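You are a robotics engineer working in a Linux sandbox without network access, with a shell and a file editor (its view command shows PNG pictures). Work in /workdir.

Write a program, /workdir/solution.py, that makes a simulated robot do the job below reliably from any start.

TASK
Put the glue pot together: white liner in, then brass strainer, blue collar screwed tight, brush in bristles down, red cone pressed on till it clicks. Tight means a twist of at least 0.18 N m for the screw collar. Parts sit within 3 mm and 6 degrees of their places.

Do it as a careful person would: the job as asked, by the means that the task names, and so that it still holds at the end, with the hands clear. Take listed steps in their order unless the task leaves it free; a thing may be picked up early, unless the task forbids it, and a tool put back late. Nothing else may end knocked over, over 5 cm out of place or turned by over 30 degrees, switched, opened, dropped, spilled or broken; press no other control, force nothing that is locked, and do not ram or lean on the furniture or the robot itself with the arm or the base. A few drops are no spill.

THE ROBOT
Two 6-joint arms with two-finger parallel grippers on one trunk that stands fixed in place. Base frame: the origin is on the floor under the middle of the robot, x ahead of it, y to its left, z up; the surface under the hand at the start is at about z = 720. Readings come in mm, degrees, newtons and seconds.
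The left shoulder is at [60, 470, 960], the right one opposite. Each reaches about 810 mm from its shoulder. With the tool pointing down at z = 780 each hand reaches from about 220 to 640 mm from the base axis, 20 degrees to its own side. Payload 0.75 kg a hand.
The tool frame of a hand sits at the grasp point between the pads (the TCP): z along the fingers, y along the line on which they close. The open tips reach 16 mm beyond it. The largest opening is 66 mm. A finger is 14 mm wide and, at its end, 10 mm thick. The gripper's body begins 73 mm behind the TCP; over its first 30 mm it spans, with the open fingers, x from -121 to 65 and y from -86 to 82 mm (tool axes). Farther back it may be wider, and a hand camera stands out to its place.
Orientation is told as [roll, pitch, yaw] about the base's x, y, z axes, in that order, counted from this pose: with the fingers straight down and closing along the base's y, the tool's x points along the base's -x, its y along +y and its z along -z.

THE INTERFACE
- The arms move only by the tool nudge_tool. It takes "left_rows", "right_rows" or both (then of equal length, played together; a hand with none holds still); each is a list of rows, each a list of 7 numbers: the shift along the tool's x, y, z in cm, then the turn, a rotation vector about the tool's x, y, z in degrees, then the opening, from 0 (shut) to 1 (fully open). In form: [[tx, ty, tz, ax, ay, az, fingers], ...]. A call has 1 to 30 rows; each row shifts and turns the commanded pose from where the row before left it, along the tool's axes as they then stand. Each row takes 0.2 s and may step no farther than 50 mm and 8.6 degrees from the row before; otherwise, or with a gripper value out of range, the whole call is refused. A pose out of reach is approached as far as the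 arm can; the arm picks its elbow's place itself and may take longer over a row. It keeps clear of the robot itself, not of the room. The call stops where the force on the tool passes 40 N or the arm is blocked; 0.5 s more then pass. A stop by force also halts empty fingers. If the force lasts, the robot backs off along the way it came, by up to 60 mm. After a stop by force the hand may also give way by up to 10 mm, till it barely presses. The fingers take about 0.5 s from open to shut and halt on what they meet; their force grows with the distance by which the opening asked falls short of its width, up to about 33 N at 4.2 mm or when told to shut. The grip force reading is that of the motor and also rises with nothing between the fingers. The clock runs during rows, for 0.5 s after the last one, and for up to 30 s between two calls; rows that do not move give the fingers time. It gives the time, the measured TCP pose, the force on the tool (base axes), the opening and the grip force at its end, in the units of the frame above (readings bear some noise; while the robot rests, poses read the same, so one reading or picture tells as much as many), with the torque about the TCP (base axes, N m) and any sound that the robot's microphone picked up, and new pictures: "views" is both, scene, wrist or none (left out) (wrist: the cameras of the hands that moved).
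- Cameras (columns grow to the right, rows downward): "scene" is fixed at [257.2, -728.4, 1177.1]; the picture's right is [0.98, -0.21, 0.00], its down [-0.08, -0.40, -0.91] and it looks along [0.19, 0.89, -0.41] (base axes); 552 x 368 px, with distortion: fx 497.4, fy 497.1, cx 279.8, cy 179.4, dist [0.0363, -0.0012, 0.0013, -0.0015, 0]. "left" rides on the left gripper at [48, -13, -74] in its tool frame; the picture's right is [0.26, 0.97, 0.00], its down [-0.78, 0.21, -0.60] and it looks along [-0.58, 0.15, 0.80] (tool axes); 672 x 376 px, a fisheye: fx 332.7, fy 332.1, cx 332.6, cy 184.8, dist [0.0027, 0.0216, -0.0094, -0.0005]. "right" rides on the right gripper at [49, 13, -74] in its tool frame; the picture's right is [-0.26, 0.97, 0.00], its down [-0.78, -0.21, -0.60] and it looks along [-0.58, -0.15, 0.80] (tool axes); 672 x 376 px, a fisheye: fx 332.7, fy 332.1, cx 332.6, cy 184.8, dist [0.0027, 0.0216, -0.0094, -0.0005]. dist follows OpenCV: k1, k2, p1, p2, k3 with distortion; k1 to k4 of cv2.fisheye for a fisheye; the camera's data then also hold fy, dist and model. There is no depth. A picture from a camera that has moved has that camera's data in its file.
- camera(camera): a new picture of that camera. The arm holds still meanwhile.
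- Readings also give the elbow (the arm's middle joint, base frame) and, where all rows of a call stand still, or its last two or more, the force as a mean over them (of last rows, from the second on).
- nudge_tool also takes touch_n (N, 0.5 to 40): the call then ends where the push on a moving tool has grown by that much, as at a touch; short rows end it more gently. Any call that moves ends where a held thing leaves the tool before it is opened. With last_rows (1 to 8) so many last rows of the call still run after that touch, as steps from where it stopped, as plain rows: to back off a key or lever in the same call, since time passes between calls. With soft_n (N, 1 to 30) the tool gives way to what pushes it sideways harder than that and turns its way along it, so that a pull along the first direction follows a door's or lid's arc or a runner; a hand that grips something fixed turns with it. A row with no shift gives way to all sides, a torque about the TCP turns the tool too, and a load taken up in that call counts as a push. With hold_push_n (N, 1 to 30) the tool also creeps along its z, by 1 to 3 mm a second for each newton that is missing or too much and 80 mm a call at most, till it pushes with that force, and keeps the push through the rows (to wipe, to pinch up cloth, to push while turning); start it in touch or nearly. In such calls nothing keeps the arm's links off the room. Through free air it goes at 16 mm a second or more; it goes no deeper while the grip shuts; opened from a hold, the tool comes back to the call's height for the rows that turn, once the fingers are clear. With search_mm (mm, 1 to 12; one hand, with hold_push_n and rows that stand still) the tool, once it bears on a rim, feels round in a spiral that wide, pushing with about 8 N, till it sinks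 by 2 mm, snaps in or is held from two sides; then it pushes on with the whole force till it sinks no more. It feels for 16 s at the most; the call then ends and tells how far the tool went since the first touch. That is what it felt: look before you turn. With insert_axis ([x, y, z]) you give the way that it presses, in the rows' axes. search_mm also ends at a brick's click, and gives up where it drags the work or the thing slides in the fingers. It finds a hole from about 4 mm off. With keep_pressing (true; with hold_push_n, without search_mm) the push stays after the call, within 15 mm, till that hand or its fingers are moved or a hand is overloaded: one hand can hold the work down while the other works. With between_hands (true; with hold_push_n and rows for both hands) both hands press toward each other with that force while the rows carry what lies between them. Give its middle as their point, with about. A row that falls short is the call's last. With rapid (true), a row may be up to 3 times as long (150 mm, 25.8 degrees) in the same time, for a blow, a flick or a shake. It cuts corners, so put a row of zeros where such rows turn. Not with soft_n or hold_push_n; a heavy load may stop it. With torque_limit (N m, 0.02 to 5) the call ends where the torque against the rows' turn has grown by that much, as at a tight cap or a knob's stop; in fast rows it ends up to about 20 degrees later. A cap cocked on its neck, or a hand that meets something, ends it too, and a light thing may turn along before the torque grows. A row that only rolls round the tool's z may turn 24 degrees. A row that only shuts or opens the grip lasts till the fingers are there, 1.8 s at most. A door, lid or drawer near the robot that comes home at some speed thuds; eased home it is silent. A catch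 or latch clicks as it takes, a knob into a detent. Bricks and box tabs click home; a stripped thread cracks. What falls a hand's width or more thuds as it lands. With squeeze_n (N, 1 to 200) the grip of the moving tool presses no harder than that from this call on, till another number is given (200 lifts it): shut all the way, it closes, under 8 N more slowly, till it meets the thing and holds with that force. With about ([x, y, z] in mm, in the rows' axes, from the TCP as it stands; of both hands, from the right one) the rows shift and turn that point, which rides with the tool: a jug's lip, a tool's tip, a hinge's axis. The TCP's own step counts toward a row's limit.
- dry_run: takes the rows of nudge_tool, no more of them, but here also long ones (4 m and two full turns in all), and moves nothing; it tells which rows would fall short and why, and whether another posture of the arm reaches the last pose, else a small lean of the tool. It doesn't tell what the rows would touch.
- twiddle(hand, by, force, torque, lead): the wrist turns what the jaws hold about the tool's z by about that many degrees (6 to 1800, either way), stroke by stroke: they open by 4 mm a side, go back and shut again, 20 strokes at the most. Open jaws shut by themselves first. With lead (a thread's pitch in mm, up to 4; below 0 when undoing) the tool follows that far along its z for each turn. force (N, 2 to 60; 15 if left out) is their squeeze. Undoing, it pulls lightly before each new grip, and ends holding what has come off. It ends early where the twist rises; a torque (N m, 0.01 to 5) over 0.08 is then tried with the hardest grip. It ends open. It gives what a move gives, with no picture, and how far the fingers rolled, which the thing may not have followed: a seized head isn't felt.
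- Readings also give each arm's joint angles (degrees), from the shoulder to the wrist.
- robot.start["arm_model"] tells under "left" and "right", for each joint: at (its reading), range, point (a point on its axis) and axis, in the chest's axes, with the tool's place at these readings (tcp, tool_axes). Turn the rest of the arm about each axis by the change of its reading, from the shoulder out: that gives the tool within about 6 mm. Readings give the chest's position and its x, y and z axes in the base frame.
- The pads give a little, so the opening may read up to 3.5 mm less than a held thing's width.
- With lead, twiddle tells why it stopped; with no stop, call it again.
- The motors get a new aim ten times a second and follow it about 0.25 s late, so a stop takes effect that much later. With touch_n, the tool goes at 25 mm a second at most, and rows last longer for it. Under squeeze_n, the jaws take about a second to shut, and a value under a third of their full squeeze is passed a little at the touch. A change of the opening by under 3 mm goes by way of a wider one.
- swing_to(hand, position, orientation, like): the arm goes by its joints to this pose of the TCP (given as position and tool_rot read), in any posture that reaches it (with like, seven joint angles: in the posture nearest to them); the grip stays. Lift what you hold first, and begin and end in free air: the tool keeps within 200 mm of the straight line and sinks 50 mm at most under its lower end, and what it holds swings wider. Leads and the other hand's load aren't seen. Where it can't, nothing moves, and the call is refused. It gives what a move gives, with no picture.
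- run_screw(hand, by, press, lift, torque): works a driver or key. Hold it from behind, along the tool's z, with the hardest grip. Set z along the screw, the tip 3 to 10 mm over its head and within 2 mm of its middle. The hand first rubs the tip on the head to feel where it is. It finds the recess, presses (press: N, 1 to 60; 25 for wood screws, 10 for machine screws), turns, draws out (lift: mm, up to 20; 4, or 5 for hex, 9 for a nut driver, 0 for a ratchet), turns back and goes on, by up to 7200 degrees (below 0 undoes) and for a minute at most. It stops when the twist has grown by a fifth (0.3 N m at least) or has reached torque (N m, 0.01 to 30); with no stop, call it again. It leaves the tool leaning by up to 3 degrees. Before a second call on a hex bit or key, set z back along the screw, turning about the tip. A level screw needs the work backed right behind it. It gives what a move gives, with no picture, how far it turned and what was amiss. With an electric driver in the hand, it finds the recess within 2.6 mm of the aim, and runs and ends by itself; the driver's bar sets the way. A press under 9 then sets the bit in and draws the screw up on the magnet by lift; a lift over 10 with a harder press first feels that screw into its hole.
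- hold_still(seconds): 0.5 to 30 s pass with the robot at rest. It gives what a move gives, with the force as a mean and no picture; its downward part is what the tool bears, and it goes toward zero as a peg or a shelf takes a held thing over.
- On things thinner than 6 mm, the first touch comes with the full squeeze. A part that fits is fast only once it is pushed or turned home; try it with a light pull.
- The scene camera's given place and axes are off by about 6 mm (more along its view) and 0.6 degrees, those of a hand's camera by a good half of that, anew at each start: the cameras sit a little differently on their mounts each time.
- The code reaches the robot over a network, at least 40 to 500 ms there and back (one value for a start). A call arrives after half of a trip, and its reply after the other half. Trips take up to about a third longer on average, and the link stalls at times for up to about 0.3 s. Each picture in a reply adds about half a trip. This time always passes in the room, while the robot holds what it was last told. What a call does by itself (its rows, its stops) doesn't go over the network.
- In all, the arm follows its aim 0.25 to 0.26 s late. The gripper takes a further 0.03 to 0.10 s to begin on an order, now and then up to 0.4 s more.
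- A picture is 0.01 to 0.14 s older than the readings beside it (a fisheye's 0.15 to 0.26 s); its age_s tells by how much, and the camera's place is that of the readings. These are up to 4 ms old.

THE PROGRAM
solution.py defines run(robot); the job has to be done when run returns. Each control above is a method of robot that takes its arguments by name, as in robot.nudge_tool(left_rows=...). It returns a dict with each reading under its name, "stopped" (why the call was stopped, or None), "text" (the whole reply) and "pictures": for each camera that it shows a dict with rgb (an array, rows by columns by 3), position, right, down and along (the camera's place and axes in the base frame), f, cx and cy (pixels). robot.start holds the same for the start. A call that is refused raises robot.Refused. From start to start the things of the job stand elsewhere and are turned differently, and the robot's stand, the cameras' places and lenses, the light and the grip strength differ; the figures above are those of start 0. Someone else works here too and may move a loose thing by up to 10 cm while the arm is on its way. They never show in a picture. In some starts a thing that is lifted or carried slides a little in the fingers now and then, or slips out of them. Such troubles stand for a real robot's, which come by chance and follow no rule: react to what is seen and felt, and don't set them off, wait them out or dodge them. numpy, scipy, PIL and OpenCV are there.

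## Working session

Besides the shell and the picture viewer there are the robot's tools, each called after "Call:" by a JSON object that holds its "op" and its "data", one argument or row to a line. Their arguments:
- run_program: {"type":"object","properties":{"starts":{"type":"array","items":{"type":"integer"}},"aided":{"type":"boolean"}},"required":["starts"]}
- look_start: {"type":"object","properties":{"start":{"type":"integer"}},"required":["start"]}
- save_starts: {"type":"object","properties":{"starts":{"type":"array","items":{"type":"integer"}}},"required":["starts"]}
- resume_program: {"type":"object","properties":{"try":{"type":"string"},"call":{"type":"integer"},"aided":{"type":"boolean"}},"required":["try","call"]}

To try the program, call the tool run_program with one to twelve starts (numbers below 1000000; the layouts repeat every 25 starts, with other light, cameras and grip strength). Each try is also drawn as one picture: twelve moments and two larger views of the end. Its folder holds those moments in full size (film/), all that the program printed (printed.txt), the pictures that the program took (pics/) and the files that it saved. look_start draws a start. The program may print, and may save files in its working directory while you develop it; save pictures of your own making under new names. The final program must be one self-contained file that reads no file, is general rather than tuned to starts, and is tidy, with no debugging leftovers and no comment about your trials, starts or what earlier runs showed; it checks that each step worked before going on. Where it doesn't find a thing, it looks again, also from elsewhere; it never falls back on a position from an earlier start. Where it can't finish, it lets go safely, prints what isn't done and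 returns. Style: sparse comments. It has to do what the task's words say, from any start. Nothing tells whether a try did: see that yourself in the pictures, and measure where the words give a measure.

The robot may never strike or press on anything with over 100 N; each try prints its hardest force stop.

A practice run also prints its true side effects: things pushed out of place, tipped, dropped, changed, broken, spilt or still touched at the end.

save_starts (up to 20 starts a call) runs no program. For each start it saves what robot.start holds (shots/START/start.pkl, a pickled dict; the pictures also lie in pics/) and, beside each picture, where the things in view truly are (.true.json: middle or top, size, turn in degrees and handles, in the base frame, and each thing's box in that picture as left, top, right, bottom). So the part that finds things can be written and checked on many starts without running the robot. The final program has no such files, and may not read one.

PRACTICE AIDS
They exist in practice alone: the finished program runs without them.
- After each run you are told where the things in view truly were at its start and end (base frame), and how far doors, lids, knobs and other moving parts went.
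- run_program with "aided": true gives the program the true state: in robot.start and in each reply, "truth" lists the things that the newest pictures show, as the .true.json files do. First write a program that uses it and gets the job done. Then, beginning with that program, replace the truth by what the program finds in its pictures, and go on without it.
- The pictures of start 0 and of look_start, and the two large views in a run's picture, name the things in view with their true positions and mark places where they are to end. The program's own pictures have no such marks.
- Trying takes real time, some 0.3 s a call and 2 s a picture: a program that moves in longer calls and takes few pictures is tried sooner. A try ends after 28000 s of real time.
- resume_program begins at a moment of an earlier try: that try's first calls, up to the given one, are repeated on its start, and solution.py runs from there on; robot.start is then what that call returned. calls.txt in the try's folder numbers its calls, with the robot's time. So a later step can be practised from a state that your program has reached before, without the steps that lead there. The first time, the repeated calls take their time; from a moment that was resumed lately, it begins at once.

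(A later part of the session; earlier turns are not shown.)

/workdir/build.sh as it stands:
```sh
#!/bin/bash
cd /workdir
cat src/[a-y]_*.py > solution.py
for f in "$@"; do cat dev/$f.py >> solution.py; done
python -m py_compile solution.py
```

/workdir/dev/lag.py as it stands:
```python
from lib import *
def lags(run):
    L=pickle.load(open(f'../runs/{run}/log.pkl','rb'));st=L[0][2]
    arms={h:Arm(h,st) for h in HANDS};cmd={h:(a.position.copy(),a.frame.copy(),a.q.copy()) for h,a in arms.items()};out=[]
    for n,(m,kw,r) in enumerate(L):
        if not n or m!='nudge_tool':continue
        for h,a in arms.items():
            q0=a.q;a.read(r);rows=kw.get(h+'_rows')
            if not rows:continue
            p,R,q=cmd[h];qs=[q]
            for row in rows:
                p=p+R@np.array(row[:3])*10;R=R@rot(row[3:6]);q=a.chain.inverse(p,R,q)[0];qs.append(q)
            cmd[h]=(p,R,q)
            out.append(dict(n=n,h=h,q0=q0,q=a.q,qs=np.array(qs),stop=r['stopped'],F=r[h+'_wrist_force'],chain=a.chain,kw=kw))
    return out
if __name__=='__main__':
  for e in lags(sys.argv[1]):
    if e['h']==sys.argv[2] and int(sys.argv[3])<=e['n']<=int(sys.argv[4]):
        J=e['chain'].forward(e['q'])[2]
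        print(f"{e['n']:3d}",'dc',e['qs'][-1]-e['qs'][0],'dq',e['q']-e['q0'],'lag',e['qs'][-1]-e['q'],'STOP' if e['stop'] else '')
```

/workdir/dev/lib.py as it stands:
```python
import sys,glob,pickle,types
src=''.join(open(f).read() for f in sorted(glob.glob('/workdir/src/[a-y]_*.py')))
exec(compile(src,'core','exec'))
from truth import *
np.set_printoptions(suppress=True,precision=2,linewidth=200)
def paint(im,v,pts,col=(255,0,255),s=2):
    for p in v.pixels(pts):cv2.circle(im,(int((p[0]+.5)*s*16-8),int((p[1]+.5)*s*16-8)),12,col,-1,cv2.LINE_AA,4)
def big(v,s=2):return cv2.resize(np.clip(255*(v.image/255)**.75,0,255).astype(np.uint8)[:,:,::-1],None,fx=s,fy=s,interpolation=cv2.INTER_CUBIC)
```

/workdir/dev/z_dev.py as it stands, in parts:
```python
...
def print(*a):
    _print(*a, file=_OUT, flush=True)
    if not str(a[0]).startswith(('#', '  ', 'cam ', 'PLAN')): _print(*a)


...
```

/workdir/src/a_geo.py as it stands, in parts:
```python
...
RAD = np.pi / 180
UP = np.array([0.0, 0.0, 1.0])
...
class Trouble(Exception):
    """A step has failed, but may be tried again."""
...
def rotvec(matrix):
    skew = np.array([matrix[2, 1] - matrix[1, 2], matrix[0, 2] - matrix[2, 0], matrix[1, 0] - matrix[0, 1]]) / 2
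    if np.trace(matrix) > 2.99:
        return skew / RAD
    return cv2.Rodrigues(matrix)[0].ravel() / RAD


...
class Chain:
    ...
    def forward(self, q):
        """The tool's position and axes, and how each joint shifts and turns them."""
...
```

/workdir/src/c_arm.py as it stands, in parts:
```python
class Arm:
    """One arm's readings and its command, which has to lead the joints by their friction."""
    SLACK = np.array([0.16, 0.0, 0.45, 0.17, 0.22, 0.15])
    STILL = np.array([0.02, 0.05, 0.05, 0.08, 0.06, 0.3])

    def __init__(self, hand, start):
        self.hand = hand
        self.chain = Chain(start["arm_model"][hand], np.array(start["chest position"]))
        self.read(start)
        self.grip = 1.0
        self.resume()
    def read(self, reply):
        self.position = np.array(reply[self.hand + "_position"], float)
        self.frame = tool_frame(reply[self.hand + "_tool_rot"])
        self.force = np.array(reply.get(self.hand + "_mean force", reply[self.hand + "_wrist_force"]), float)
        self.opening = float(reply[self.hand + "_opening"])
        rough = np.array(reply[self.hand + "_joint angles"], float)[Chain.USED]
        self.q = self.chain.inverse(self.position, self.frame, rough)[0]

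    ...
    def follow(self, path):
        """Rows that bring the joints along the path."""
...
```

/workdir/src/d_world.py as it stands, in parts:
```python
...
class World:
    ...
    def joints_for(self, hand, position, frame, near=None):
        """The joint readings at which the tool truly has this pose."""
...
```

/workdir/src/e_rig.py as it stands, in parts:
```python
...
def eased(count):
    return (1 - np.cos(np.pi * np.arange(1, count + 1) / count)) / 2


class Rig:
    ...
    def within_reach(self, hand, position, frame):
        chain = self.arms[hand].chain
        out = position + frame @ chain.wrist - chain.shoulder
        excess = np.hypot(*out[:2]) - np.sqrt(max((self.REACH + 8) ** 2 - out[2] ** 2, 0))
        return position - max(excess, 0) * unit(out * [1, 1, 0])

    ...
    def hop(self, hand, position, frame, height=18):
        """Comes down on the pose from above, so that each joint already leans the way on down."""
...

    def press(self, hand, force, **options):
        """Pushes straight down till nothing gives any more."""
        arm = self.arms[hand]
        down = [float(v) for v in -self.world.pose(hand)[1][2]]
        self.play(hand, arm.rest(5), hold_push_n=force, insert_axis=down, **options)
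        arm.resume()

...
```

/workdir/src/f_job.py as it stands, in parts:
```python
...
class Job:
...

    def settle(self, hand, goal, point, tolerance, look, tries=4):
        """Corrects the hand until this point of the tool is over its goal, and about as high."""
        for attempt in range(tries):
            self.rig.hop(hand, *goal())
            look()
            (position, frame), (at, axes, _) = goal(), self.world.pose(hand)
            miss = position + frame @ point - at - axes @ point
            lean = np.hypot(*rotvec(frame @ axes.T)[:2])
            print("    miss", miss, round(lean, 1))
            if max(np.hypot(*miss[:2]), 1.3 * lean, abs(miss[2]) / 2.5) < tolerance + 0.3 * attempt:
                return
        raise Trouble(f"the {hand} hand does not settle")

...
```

```bash
cd /workdir/dev && OMP_NUM_THREADS=1 python - <<'EOF'
from lag import *
np.set_printoptions(precision=2,suppress=True,linewidth=200)
for e in lags('015_start1'):
    print(e['n'],'dc',e['qs'][-1]-e['qs'][0],'dq',e['q']-e['q0'],'lag',e['qs'][-1]-e['q'])
    if e['n'] in (7,9,11): print(e['qs']-e['qs'][0])
EOF
```

```text
1 dc [-0.   -4.47 -2.64  0.    4.51 -0.  ] dq [-0.03 -1.82 -1.71  0.05  3.8   0.32] lag [ 0.03 -2.65 -0.93 -0.05  0.71 -0.32]
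2 dc [ -1.35   1.72  -2.86   0.54   3.7  118.31] dq [ -1.3   -0.99  -2.63   0.65   3.65 117.58] lag [-0.02  0.07 -1.16 -0.15  0.75  0.41]
3 dc [-0.33  0.84  1.65  0.09 -1.86 32.57] dq [-0.37  0.82  1.1  -0.13 -1.77 32.97] lag [ 0.02  0.09 -0.61  0.06  0.66  0.  ]
4 dc [0. 0. 0. 0. 0. 0.] dq [-0.01  0.    0.06  0.   -0.06 -0.01] lag [ 0.03  0.09 -0.67  0.06  0.71  0.01]
4 dc [0. 0. 0. 0. 0. 0.] dq [ 0.   -0.02  0.01 -0.    0.02  0.01] lag [ 0.05  0.23 -0.05 -0.09 -0.09  0.02]
5 dc [ 0.36  1.95  1.43  0.2  -3.22  0.  ] dq [ 0.21  2.05  1.04  0.35 -3.22  0.03] lag [ 0.18 -0.01 -0.28 -0.1   0.71 -0.01]
6 dc [0. 0. 0. 0. 0. 0.] dq [-0.02 -0.05  0.37 -0.03 -0.23 -0.03] lag [ 0.2   0.04 -0.65 -0.07  0.94  0.01]
6 dc [0. 0. 0. 0. 0. 0.] dq [ 0.   -0.03 -0.01 -0.    0.03  0.02] lag [ 0.04  0.33 -0.08 -0.08 -0.06 -0.02]
7 dc [-0.49 -0.07  0.09 -0.45  0.15  0.  ] dq [-0.26 -0.1  -0.64 -0.3   0.86  0.11] lag [-0.03  0.07  0.08 -0.23  0.23 -0.1 ]
[[ 0.    0.    0.    0.    0.    0.  ]
 [-0.32 -2.38 -0.9   0.01  0.44 -0.  ]
 [-0.4  -3.05 -1.5   0.01  1.8  -0.  ]
 [-0.49 -3.67 -2.18 -0.45  3.18 -0.  ]
 [-0.49 -1.   -0.91 -0.45  2.08 -0.  ]
 [-0.49 -0.39 -0.23 -0.45  0.79  0.  ]
 [-0.49 -0.07  0.09 -0.45  0.15  0.  ]
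 [-0.49 -0.07  0.09 -0.45  0.15  0.  ]]
8 dc [0. 0. 0. 0. 0. 0.] dq [-0.01 -0.01  0.09  0.   -0.08 -0.02] lag [-0.01  0.08 -0.01 -0.23  0.32 -0.08]
8 dc [0. 0. 0. 0. 0. 0.] dq [ 0.02  0.   -0.    0.   -0.01  0.02] lag [ 0.02  0.36 -0.07 -0.08 -0.08 -0.05]
9 dc [ 0.42  0.03  0.65  0.57 -0.63 -0.  ] dq [ 0.2   0.02  1.13  0.39 -0.93 -0.03] lag [ 0.21  0.09 -0.49 -0.05  0.61 -0.05]
[[ 0.    0.    0.    0.    0.    0.  ]
 [ 0.32 -2.39 -0.9   0.35  0.44 -0.  ]
 [ 0.37 -2.99 -1.23  0.46  1.41 -0.  ]
 [ 0.42 -3.57 -1.61  0.58  2.39 -0.  ]
 [ 0.42 -0.9  -0.35  0.57  1.3  -0.  ]
 [ 0.42 -0.29  0.34  0.57  0.   -0.  ]
 [ 0.42  0.03  0.65  0.57 -0.63 -0.  ]
 [ 0.42  0.03  0.65  0.57 -0.63 -0.  ]]
10 dc [0. 0. 0. 0. 0. 0.] dq [ 0.01 -0.02  0.1   0.   -0.08  0.  ] lag [ 0.2   0.11 -0.58 -0.05  0.69 -0.06]
10 dc [0. 0. 0. 0. 0. 0.] dq [-0.   -0.01 -0.01 -0.    0.02  0.01] lag [ 0.02  0.43 -0.08 -0.07 -0.07  0.02]
11 dc [-0.43  0.04 -0.59 -0.47  0.35  0.  ] dq [-0.33  0.38 -1.19 -0.32  0.71 -0.05] lag [ 0.09 -0.24  0.01 -0.2   0.33 -0.01]
[[ 0.    0.    0.    0.    0.    0.  ]
 [-0.32 -2.38 -0.9   0.01  0.44 -0.  ]
 [-0.35 -2.69 -1.36  0.01  1.16 -0.  ]
 [-0.4  -3.29 -2.34 -0.46  2.63 -0.  ]
 [-0.43 -3.56 -2.86 -0.46  3.38 -0.  ]
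 [-0.43 -0.89 -1.59 -0.47  2.28  0.  ]
 [-0.43 -0.28 -0.91 -0.47  0.99  0.  ]
 [-0.43  0.04 -0.59 -0.47  0.35  0.  ]
 [-0.43  0.04 -0.59 -0.47  0.35  0.  ]]
12 dc [0. 0. 0. 0. 0. 0.] dq [-0.01 -0.01  0.08  0.   -0.07 -0.02] lag [ 0.11 -0.23 -0.07 -0.2   0.4   0.01]
12 dc [0. 0. 0. 0. 0. 0.] dq [-0.   -0.01 -0.01 -0.    0.02  0.01] lag [ 0.02  0.38 -0.05 -0.07 -0.06  0.03]
```

```bash
cd /workdir/dev && cat z_ramp.py | head -40; OMP_NUM_THREADS=1 python - <<'EOF'
from lag import *
np.set_printoptions(precision=2,suppress=True,linewidth=200)
L=pickle.load(open('../runs/015_start1/log.pkl','rb'))
for e in lags('015_start1'):
    if e['h']!='left': continue
    r=L[e['n']][2]; J=e['chain'].forward(e['q'])[2]
    W=np.r_[r['left_wrist_force'],r['left_wrist_torque']]
    tau=J[:3].T@W[:3]/RAD/1000+J[3:].T@W[3:]
    p,R,_=e['chain'].forward(e['q']);pc,Rc,_=e['chain'].forward(e['qs'][-1])
    print(e['n'],r['time'],'lag',e['qs'][-1]-e['q'],'tau',tau,'cart',pc-p,rotvec(Rc@R.T))
EOF
```

```text
import pickle
def run(robot):
    out=[]
    def go(rows,tag):
        r=robot.nudge_tool(right_rows=[[*map(float,row),1.0] for row in rows]);out.append((tag,rows,r['right_position'],r['right_tool_rot'],r['right_joint angles']))
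    go([[0,0,0,0,0,5]]*6,'turn')
    for k,(pre,step) in enumerate([(1.5,.03),(1.5,.03),(2.5,.03),(2,.08),(2,.08),(2,.08)]):
        e=np.eye(6)[k]
        go([e*pre]*1,'pre')
        for i in range(30):go([e*step],f'ax{k}')
    pickle.dump(out,open('ramp.pkl','wb'))
1 245.5 lag [ 0.03 -2.65 -0.93 -0.05  0.71 -0.32] tau [ 0.07  2.35  1.06  0.03 -0.28 -0.01] cart [ 2.95 -4.67 29.19] [-2.36 -1.67 -0.41]
2 252.5 lag [-0.02  0.07 -1.16 -0.15  0.75  0.41] tau [ 0.38  1.9   3.7  -0.08  2.22 -0.02] cart [ 2.1  -1.81  5.29] [-0.18 -0.28  0.33]
3 255.3 lag [ 0.02  0.09 -0.61  0.06  0.66  0.  ] tau [ 0.09 -1.   -0.49  0.06  0.04 -0.02] cart [-0.07 -0.72  2.3 ] [ 0.06  0.14 -0.06]
4 256.2 lag [ 0.03  0.09 -0.67  0.06  0.71  0.01] tau [ 0.43 -1.01 -0.25  0.17  0.26 -0.03] cart [-0.07 -0.82  2.6 ] [ 0.06  0.14 -0.06]
5 259.9 lag [ 0.18 -0.01 -0.28 -0.1   0.71 -0.01] tau [ 0.41 -1.96 -1.27  0.17 -0.07  0.01] cart [-1.83  0.05  1.39] [ 0.39  0.19 -0.29]
6 260.8 lag [ 0.2   0.04 -0.65 -0.07  0.94  0.01] tau [ 0.01 -0.89 -0.99 -0.01 -0.33 -0.02] cart [-1.43 -0.95  2.79] [ 0.29  0.16 -0.29]
7 264.0 lag [-0.03  0.07  0.08 -0.23  0.23 -0.1 ] tau [ 0.12 -1.56 -1.25  0.18 -0.23  0.04] cart [-0.05  1.67 -1.16] [ 0.43  0.05 -0.16]
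8 265.0 lag [-0.01  0.08 -0.01 -0.23  0.32 -0.08] tau [-0.47 -1.68 -1.19 -0.05 -0.14  0.03] cart [-0.05  1.47 -0.76] [ 0.43  0.05 -0.16]
9 268.4 lag [ 0.21  0.09 -0.49 -0.05  0.61 -0.05] tau [ 0.18 -1.51 -0.73  0.09  0.18 -0.04] cart [-1.36 -1.21  1.6 ] [ 0.18  0.09 -0.33]
10 269.4 lag [ 0.2   0.11 -0.58 -0.05  0.69 -0.06] tau [-0.36 -1.14 -0.99 -0.02 -0.21  0.01] cart [-1.17 -1.31  1.9 ] [ 0.18  0.09 -0.33]
11 273.1 lag [ 0.09 -0.24  0.01 -0.2   0.33 -0.01] tau [-0.18 -1.59 -0.84 -0.03  0.12  0.02] cart [-0.68  0.5   2.09] [ 0.18 -0.09 -0.19]
12 274.1 lag [ 0.11 -0.23 -0.07 -0.2   0.4   0.01] tau [ 0.06 -1.31 -0.59  0.07  0.22  0.05] cart [-0.68  0.3   2.39] [ 0.18 -0.09 -0.19]
```

```bash
cd /workdir && python - <<'EOF'
p='src/e_rig.py'; s=open(p).read()
a=s.index('    def hop'); b=s.index('    def press')
s=s[:a]+'''    def hop(self, hand, position, frame):
        """Comes down on the pose from above, each joint from the same side every time, so that its play is taken up."""
        world, q = self.world, self.arms[hand].q
        end = world.joints_for(hand, position, frame, q)
        descent = end - world.joints_for(hand, self.within_reach(hand, position + 18 * UP, frame), frame, end)
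        top = end - np.where(descent < -0.1, -1, 1) * np.maximum(np.abs(descent), 0.6)
        stop = self.follow(hand, [*(q + eased(3)[:, None] * (top - q)), *(top + eased(4)[:, None] * (end - top))])
        if stop:
            raise Trouble(stop)

'''+s[b:]
open(p,'w').write(s)
p='src/f_job.py'; s=open(p).read()
s=s.replace("look, tries=4)","look, tries=7)")
open(p,'w').write(s)
p='src/c_arm.py'; s=open(p).read()
s=s.replace("SLACK = np.array([0.16, 0.0, 0.45, 0.17, 0.22, 0.15])","SLACK = np.array([0.12, 0.0, 0.45, 0.13, 0.22, 0.15])")
open(p,'w').write(s)
EOF
./build.sh z_dev z_x1
```

```text
(no output)
```

Call:
{"op": "resume_program", "data": {
  "try": "013_start1",
  "call": 85,
  "aided": true
}}

```text
start 1: the program ran to its end; ended at 478 s after 88 calls; force stops 0; side effects: gp collar is still touched; picture: runs/016_start1/film.png
truly, at the start (base frame, mm): glue pot middle [359.0, 35.0, 759.0], turned -81.0 degrees; liner middle [495.0, 143.0, 755.0], turned -8.0 degrees; strainer middle [436.0, 223.0, 755.0], turned -126.0 degrees; pot brush middle [329.0, -109.0, 777.0], turned -15.0 degrees; screw collar middle [492.0, -49.0, 740.0], turned -70.0 degrees; cone cap middle [403.0, -137.0, 748.0], turned -76.0 degrees; gluer switch middle [582.0, 305.0, 831.0], turned to -45.0 degrees (shut -45.0, open 45.0); belt switch middle [582.0, 362.0, 831.0], turned to -45.0 degrees (shut -45.0, open 45.0); belt speed dial middle [582.0, 419.0, 831.0], turned to -45.0 degrees (shut -45.0, open 45.0); heater switch middle [582.0, 476.0, 831.0], turned to -45.0 degrees (shut -45.0, open 45.0); brush holder middle [492.0, 40.0, 749.0], turned -90.0 degrees; temperature dial middle [582.0, 533.0, 831.0], turned to 0.0 degrees (shut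 -45.0, open 45.0)
truly, at the end (base frame, mm): glue pot middle [360.0, 34.0, 759.0], turned -82.0 degrees; strainer middle [361.0, 34.0, 781.0], turned -166.0 degrees; pot brush middle [329.0, -109.0, 777.0], turned -15.0 degrees; screw collar middle [360.0, 34.0, 810.0], turned -64.0 degrees; cone cap middle [403.0, -137.0, 748.0], turned -76.0 degrees; brush holder middle [492.0, 40.0, 749.0], turned -90.0 degrees; gluer switch middle [582.0, 305.0, 831.0], turned to -45.0 degrees (shut -45.0, open 45.0); belt switch middle [582.0, 362.0, 831.0], turned to -45.0 degrees (shut -45.0, open 45.0); size 41 right insole middle [751.0, -363.0, 754.0]; size 41 right insole middle [755.0, -379.0, 756.0]
truly, parts that move: gluer switch turns from -45 (shut) to 45 (open) degrees: -45 at the start, -45 to -45 on the way, -45 at the end; belt switch turns from -45 (shut) to 45 (open) degrees: -45 at the start, -45 to -45 on the way, -45 at the end; belt speed dial turns from -45 (shut) to 45 (open) degrees: -45 at the start, -45 to -45 on the way, -45 at the end; heater switch turns from -45 (shut) to 45 (open) degrees: -45 at the start, -45 to -45 on the way, -45 at the end; temperature dial turns from -45 (shut) to 45 (open) degrees: 0 at the start, 0 to 0 on the way, 0 at the end
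q [ 55.7  43.2  69.5  -0.   67.3 155. ]
q [ 55.7  43.   69.8  -0.   67.2 155. ]
q [ 55.7  43.   69.9  -0.   67.1 155. ]
q [ 55.7  43.1  69.9  -0.   67.1 155. ]
real 365 cpu 20 calls 88
```

```bash
cd /workdir && grep -v "^    see\|^        pot" runs/016_start1/debug.txt | cut -c1-250
```

```text
#1 t245.5 nudge l n6  p[344.7  27.8 869.9] F[ 0.3 -0.8 -4.9] Tz-0.01 op65.5/0.0 
q [ 55.7  43.2  69.5  -0.   67.3 155. ]
#2 t252.4 nudge l n30  p[353.8  30.4 892.5] F[-6.8  8.8 -2. ] Tz-0.01 op65.5/0.1 
#3 t255.2 nudge l n10  p[356.7  33.3 879. ] F[ 1.9 -2.6  2.8] Tz-0.04 op65.5/0.0 
#5 t259.8 nudge l n9  p[357.9  31.3 854.7] F[-0.2 -0.2  2.7] Tz-0.06 op65.5/0.0 
    miss [-1.4  1.6 -0.4] 0.3
#7 t264.7 nudge l n9  p[355.9  33.3 857.2] F[ 1.3 -1.8  2.6] Tz-0.07 op65.5/0.1 
    miss [ 1.2 -0.  -1.8] 0.2
#9 t269.0 nudge l n7  p[357.2  33.5 823.6] F[ 1.1 -2.5  3.8] Tz-0.01 op65.5/0.0 
#11 t273.1 nudge l n2  p[356.5  34.2 822.1] F[-5.9  7.8  3.4] Tz0.03 op58.4/26.2 
   truth [('pot', [359.0, 34.0, 759.0], -81.0, 0), ('collar', [359.0, 34.0, 816.0], -109.0, 0)] [0.47, 0.43, 0.01] 100.0 [357.6, 33.9, 821.6] [-2.8, 4.1, 13.3] 58.4 []
   truth [('pot', [359.0, 34.0, 759.0], -81.0, 0), ('collar', [359.0, 34.0, 815.0], -169.0, 0)] [0.43, 0.02, 0.03] 39.7 [357.8, 32.9, 821.1] [-3.2, 3.7, 12.0] 58.4 []
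   truth [('pot', [359.0, 34.0, 759.0], -81.0, 0), ('collar', [359.0, 34.0, 815.0], 131.0, 0)] [-0.05, 0.02, 0.01] -20.2 [357.3, 32.3, 820.8] [-3.9, 5.7, 10.2] 58.4 []
   truth [('pot', [359.0, 34.0, 759.0], -81.0, 0), ('collar', [359.0, 34.0, 815.0], 70.0, 0)] [0.22, 0.24, 0.02] -80.5 [356.2, 32.6, 820.4] [-3.1, 2.4, 11.9] 58.4 []
   truth [('pot', [359.0, 34.0, 759.0], -81.0, 0), ('collar', [359.0, 34.0, 814.0], 10.0, 0)] [-0.26, -0.07, 0.08] -140.5 [356.3, 33.4, 820.3] [-6.2, 7.7, 5.1] 58.4 []
#17 t289.0 nudge l n2  p[356.   34.4 816.5] F[-3.1  3.3  2.3] Tz0.0 op66.1/0.1 
#18 t291.2 nudge l n7  p[356.4  34.9 851.4] F[ 0.3 -1.6 -4.6] Tz0.02 op66.1/0.0 
q [ 55.7  43.   69.8  -0.   67.2 155. ]
#20 t300.3 nudge l n30  p[357.3  33.1 876.1] F[ 6.4 -7.3 -1.6] Tz0.02 op66.1/0.0 
#21 t307.1 nudge l n30  p[356.7  32.5 879.1] F[ 2.6 -3.  -3.4] Tz-0.01 op66.1/0.0 
#22 t310.5 nudge l n13  p[356.4  32.2 880.8] F[ 2.6 -3.  -2.9] Tz0.01 op66.1/0.1 
#24 t315.3 nudge l n9  p[356.5  33.7 850.8] F[ 2. -2.  3.] Tz-0.06 op66.1/0.1 
    miss [ 0.4 -1.1  3.7] 0.4
#26 t319.9 nudge l n9  p[358.   32.8 854.2] F[ 1.9 -1.4  3.2] Tz-0.04 op66.1/0.1 
    miss [-1.4 -0.   0.2] 0.1
#28 t324.5 nudge l n9  p[356.6  32.9 853.8] F[ 2.  -1.3  3.5] Tz-0.04 op66.1/0.1 
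    miss [-0.1 -0.1  0.4] 0.2
#30 t328.7 nudge l n7  p[355.7  33.  825.1] F[ 1.4 -1.6  3.2] Tz-0.02 op66.1/0.0 
#32 t332.0 nudge l n2  p[356.7  34.1 823.5] F[ 3.2 -2.4  8.6] Tz-0.03 op58.6/26.1 
   truth [('pot', [359.0, 34.0, 759.0], -81.0, 0), ('collar', [359.0, 34.0, 814.0], -48.0, 0)] [0.41, 0.35, 0.04] 100.5 [357.6, 33.6, 822.8] [-0.7, 1.9, 14.5] 58.7 []
   truth [('pot', [359.0, 34.0, 759.0], -81.0, 0), ('collar', [359.0, 34.0, 814.0], -108.0, 0)] [0.25, -0.01, 0.03] 40.3 [357.8, 32.8, 822.5] [-3.4, 5.7, 12.9] 58.7 []
   truth [('pot', [359.0, 34.0, 759.0], -81.0, 0), ('collar', [359.0, 34.0, 813.0], -169.0, 0)] [0.05, 0.21, 0.02] -19.9 [357.2, 32.3, 822.1] [-2.3, 5.5, 12.3] 58.7 []
   truth [('pot', [359.0, 34.0, 759.0], -81.0, 0), ('collar', [359.0, 34.0, 813.0], 132.0, 0)] [0.09, 0.06, 0.03] -79.8 [356.4, 32.7, 822.0] [-2.7, 2.5, 7.5] 58.7 []
   truth [('pot', [359.0, 34.0, 759.0], -81.0, 0), ('collar', [359.0, 34.0, 813.0], 72.0, 0)] [0.4, 0.14, 0.07] -139.7 [356.3, 33.3, 821.3] [-1.7, 1.4, 14.5] 58.7 []
#38 t347.9 nudge l n2  p[356.7  33.  815.8] F[ 0.6 -1.7  2.7] Tz0.01 op66.0/0.0 
#39 t350.2 nudge l n7  p[354.3  35.4 848.8] F[ 0.  -0.1 -4.3] Tz0.0 op66.0/0.0 
q [ 55.7  43.   69.9  -0.   67.1 155. ]
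#41 t359.3 nudge l n30  p[355.4  32.7 875.9] F[ 0.   1.7 -3.3] Tz-0.06 op66.0/0.1 
#42 t366.0 nudge l n30  p[357.3  32.3 879.8] F[ 1.  -0.9 -3.3] Tz0.0 op66.0/0.1 
#43 t369.4 nudge l n13  p[357.5  31.8 881.2] F[ 2.9 -4.3 -3.1] Tz-0.02 op66.0/0.0 
#45 t374.0 nudge l n9  p[355.9  33.6 849.9] F[ 0.9 -0.2  2.6] Tz-0.04 op66.0/0.0 
    miss [ 0.9 -0.9  4.4] 0.7
#47 t378.6 nudge l n9  p[356.3  31.8 853.9] F[ 1.1 -0.9  1.9] Tz-0.08 op66.0/0.1 
    miss [0.6 1.1 0.5] 0.1
#49 t382.9 nudge l n7  p[355.5  33.6 823.3] F[-1.7  2.6  2.3] Tz-0.07 op66.0/0.0 
#51 t386.5 nudge l n2  p[356.9  34.  822.8] F[-2.3  4.3  2.2] Tz0.01 op58.7/25.6 
   truth [('pot', [359.0, 34.0, 759.0], -81.0, 0), ('collar', [359.0, 34.0, 812.0], 12.0, 0)] [0.41, 0.29, 0.02] 100.1 [357.5, 33.7, 822.4] [0.5, -0.5, 12.0] 58.7 []
   truth [('pot', [359.0, 34.0, 759.0], -81.0, 0), ('collar', [359.0, 34.0, 812.0], -48.0, 0)] [0.38, 0.11, 0.04] 40.0 [357.8, 33.0, 821.6] [-0.6, 2.1, 17.2] 58.7 []
   truth [('pot', [359.0, 34.0, 759.0], -81.0, 0), ('collar', [359.0, 34.0, 812.0], -108.0, 0)] [0.24, 0.35, 0.04] -20.0 [357.3, 32.6, 821.3] [-1.2, 1.7, 15.1] 58.7 []
   truth [('pot', [359.0, 34.0, 759.0], -81.0, 0), ('collar', [359.0, 34.0, 811.0], -168.0, 0)] [0.36, 0.32, 0.02] -80.1 [356.9, 32.5, 821.2] [0.4, 0.3, 16.2] 58.7 []
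   truth [('pot', [359.0, 34.0, 759.0], -81.0, 0), ('collar', [359.0, 34.0, 811.0], 132.0, 0)] [-0.04, -0.03, 0.04] -140.2 [356.6, 33.3, 820.7] [-5.4, 6.6, 10.4] 58.7 []
#57 t402.4 nudge l n2  p[356.8  33.5 815.8] F[0.9 0.  1.4] Tz0.02 op66.2/0.1 
#58 t404.6 nudge l n7  p[355.2  35.6 848.1] F[-0.3  0.8 -3.9] Tz0.01 op66.2/0.0 
q [ 55.7  43.1  69.9  -0.   67.1 155. ]
#60 t413.8 nudge l n30  p[356.4  32.3 877.9] F[-2.   2.6 -4.2] Tz-0.01 op66.2/0.1 
#61 t420.5 nudge l n30  p[356.5  31.9 882.2] F[-0.5  2.5 -3.5] Tz0.04 op66.2/0.1 
#62 t423.9 nudge l n13  p[357.1  31.4 885. ] F[-1.3  2.2 -3.5] Tz-0.02 op66.2/0.1 
#64 t428.6 nudge l n9  p[356.2  34.6 849.2] F[ 1.9 -0.8  3. ] Tz-0.01 op66.2/0.2 
    miss [ 0.8 -1.8  5.3] 0.4
#66 t433.4 nudge l n9  p[356.2  31.9 854.4] F[ 1.2 -0.9  4.1] Tz-0.04 op66.2/0.0 
    miss [ 0.6  0.8 -0.1] 0.1
#68 t437.6 nudge l n7  p[358.6  32.4 824.2] F[ 0.2 -2.1  2.7] Tz0.04 op66.2/0.0 
#70 t440.9 nudge l n2  p[357.2  32.3 823.3] F[-5.9  4.4  5.7] Tz0.01 op58.2/25.6 
   truth [('pot', [359.0, 34.0, 759.0], -81.0, 0), ('collar', [359.0, 34.0, 811.0], 73.0, 0)] [0.35, 0.24, 0.04] 99.5 [356.7, 32.4, 822.9] [0.9, -2.0, 12.9] 58.2 []
   truth [('pot', [360.0, 34.0, 759.0], -81.0, 0), ('collar', [360.0, 34.0, 810.0], 13.0, 0)] [0.23, -0.02, 0.02] 39.3 [356.6, 32.8, 822.8] [-3.3, 4.1, 11.4] 58.1 []
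   truth [('pot', [360.0, 34.0, 759.0], -81.0, 0), ('collar', [360.0, 34.0, 810.0], -46.0, 0)] [0.14, -0.06, 0.05] -20.7 [357.5, 32.9, 821.4] [-4.6, 4.6, 13.5] 58.1 []
#74 ['stopped in row 4 (left hand): the torque grew by the amount asked; the commanded pose is now the measured one']
   truth [('pot', [360.0, 34.0, 759.0], -81.0, 0), ('collar', [360.0, 34.0, 810.0], -58.0, 0)] [-0.26, -0.01, -0.46] -33.6 [357.4, 32.9, 821.6] [-1.8, 2.8, 1.1] 58.1 ['stopped in row 4 (left hand): the torque grew by the amount asked; the commanded p
   truth [('pot', [360.0, 34.0, 759.0], -81.0, 0), ('collar', [360.0, 34.0, 810.0], -58.0, 0)] [0.32, 0.2, 0.23] -33.6 [357.6, 32.6, 821.4] [-2.8, 5.1, 13.1] 58.1 []
   truth [('pot', [360.0, 34.0, 759.0], -81.0, 0), ('collar', [360.0, 34.0, 810.0], -59.0, 0)] [0.23, 0.39, 0.53] -35.5 [357.6, 32.4, 821.4] [-3.7, 4.4, 11.1] 58.1 []
   truth [('pot', [360.0, 34.0, 759.0], -81.0, 0), ('collar', [360.0, 34.0, 810.0], -61.0, 0)] [0.27, 0.28, 0.58] -38.2 [357.7, 31.9, 821.5] [-3.6, 3.7, 9.6] 58.1 []
   truth [('pot', [360.0, 34.0, 759.0], -81.0, 0), ('collar', [360.0, 34.0, 810.0], -62.0, 0)] [0.39, 0.4, 0.58] -41.0 [357.3, 31.0, 821.5] [-2.9, 3.9, 12.8] 58.2 []
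   truth [('pot', [360.0, 34.0, 759.0], -81.0, 0), ('collar', [360.0, 34.0, 810.0], -62.0, 0)] [0.17, 0.49, 0.58] -43.8 [357.2, 29.7, 821.8] [-1.4, 0.4, 10.0] 58.5 []
   truth [('pot', [360.0, 34.0, 759.0], -81.0, 0), ('collar', [360.0, 34.0, 810.0], -62.0, 0)] [0.16, 0.32, 0.58] -47.3 [356.4, 28.8, 821.1] [-5.6, 5.1, 9.4] 58.6 []
   truth [('pot', [360.0, 34.0, 759.0], -81.0, 0), ('collar', [360.0, 34.0, 810.0], -63.0, 0)] [0.27, 0.4, 0.44] -50.5 [355.9, 27.8, 820.6] [-4.4, 4.7, 12.3] 58.6 []
   truth [('pot', [360.0, 34.0, 759.0], -81.0, 0), ('collar', [360.0, 34.0, 810.0], -63.0, 0)] [0.28, 0.41, 0.5] -53.1 [355.5, 27.3, 820.2] [-4.5, 2.2, 12.2] 58.2 []
   truth [('pot', [360.0, 34.0, 759.0], -81.0, 0), ('collar', [360.0, 34.0, 810.0], -63.0, 0)] [0.32, 0.58, 0.57] -56.0 [355.6, 27.5, 820.2] [-4.1, 2.5, 13.1] 58.2 []
   truth [('pot', [360.0, 34.0, 759.0], -81.0, 0), ('collar', [360.0, 34.0, 810.0], -63.0, 0)] [0.46, 0.57, 0.44] -59.4 [354.8, 26.5, 820.2] [-3.0, 0.9, 12.6] 58.2 []
   truth [('pot', [360.0, 34.0, 759.0], -82.0, 0), ('collar', [360.0, 34.0, 810.0], -64.0, 0)] [0.38, 0.42, 0.4] -62.7 [353.7, 25.5, 820.1] [-3.0, -0.2, 12.6] 57.6 []
   truth [('pot', [360.0, 34.0, 759.0], -82.0, 0), ('collar', [360.0, 34.0, 810.0], -64.0, 0)] [0.32, 0.43, 0.7] -64.7 [353.1, 24.8, 820.0] [-2.9, -2.2, 10.2] 57.6 []
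   truth [('pot', [360.0, 34.0, 759.0], -82.0, 0), ('collar', [360.0, 34.0, 810.0], -64.0, 0)] [-0.02, 0.13, 0.36] -68.9 [351.1, 23.7, 819.7] [-7.6, 2.9, 10.5] 56.6 []
   truth [('pot', [360.0, 34.0, 759.0], -82.0, 0), ('collar', [360.0, 34.0, 810.0], -64.0, 0)] [0.11, 0.22, 0.48] -71.8 [349.8, 23.0, 819.7] [-8.0, 2.4, 10.5] 55.8 []
real 365 cpu 20 calls 88
```

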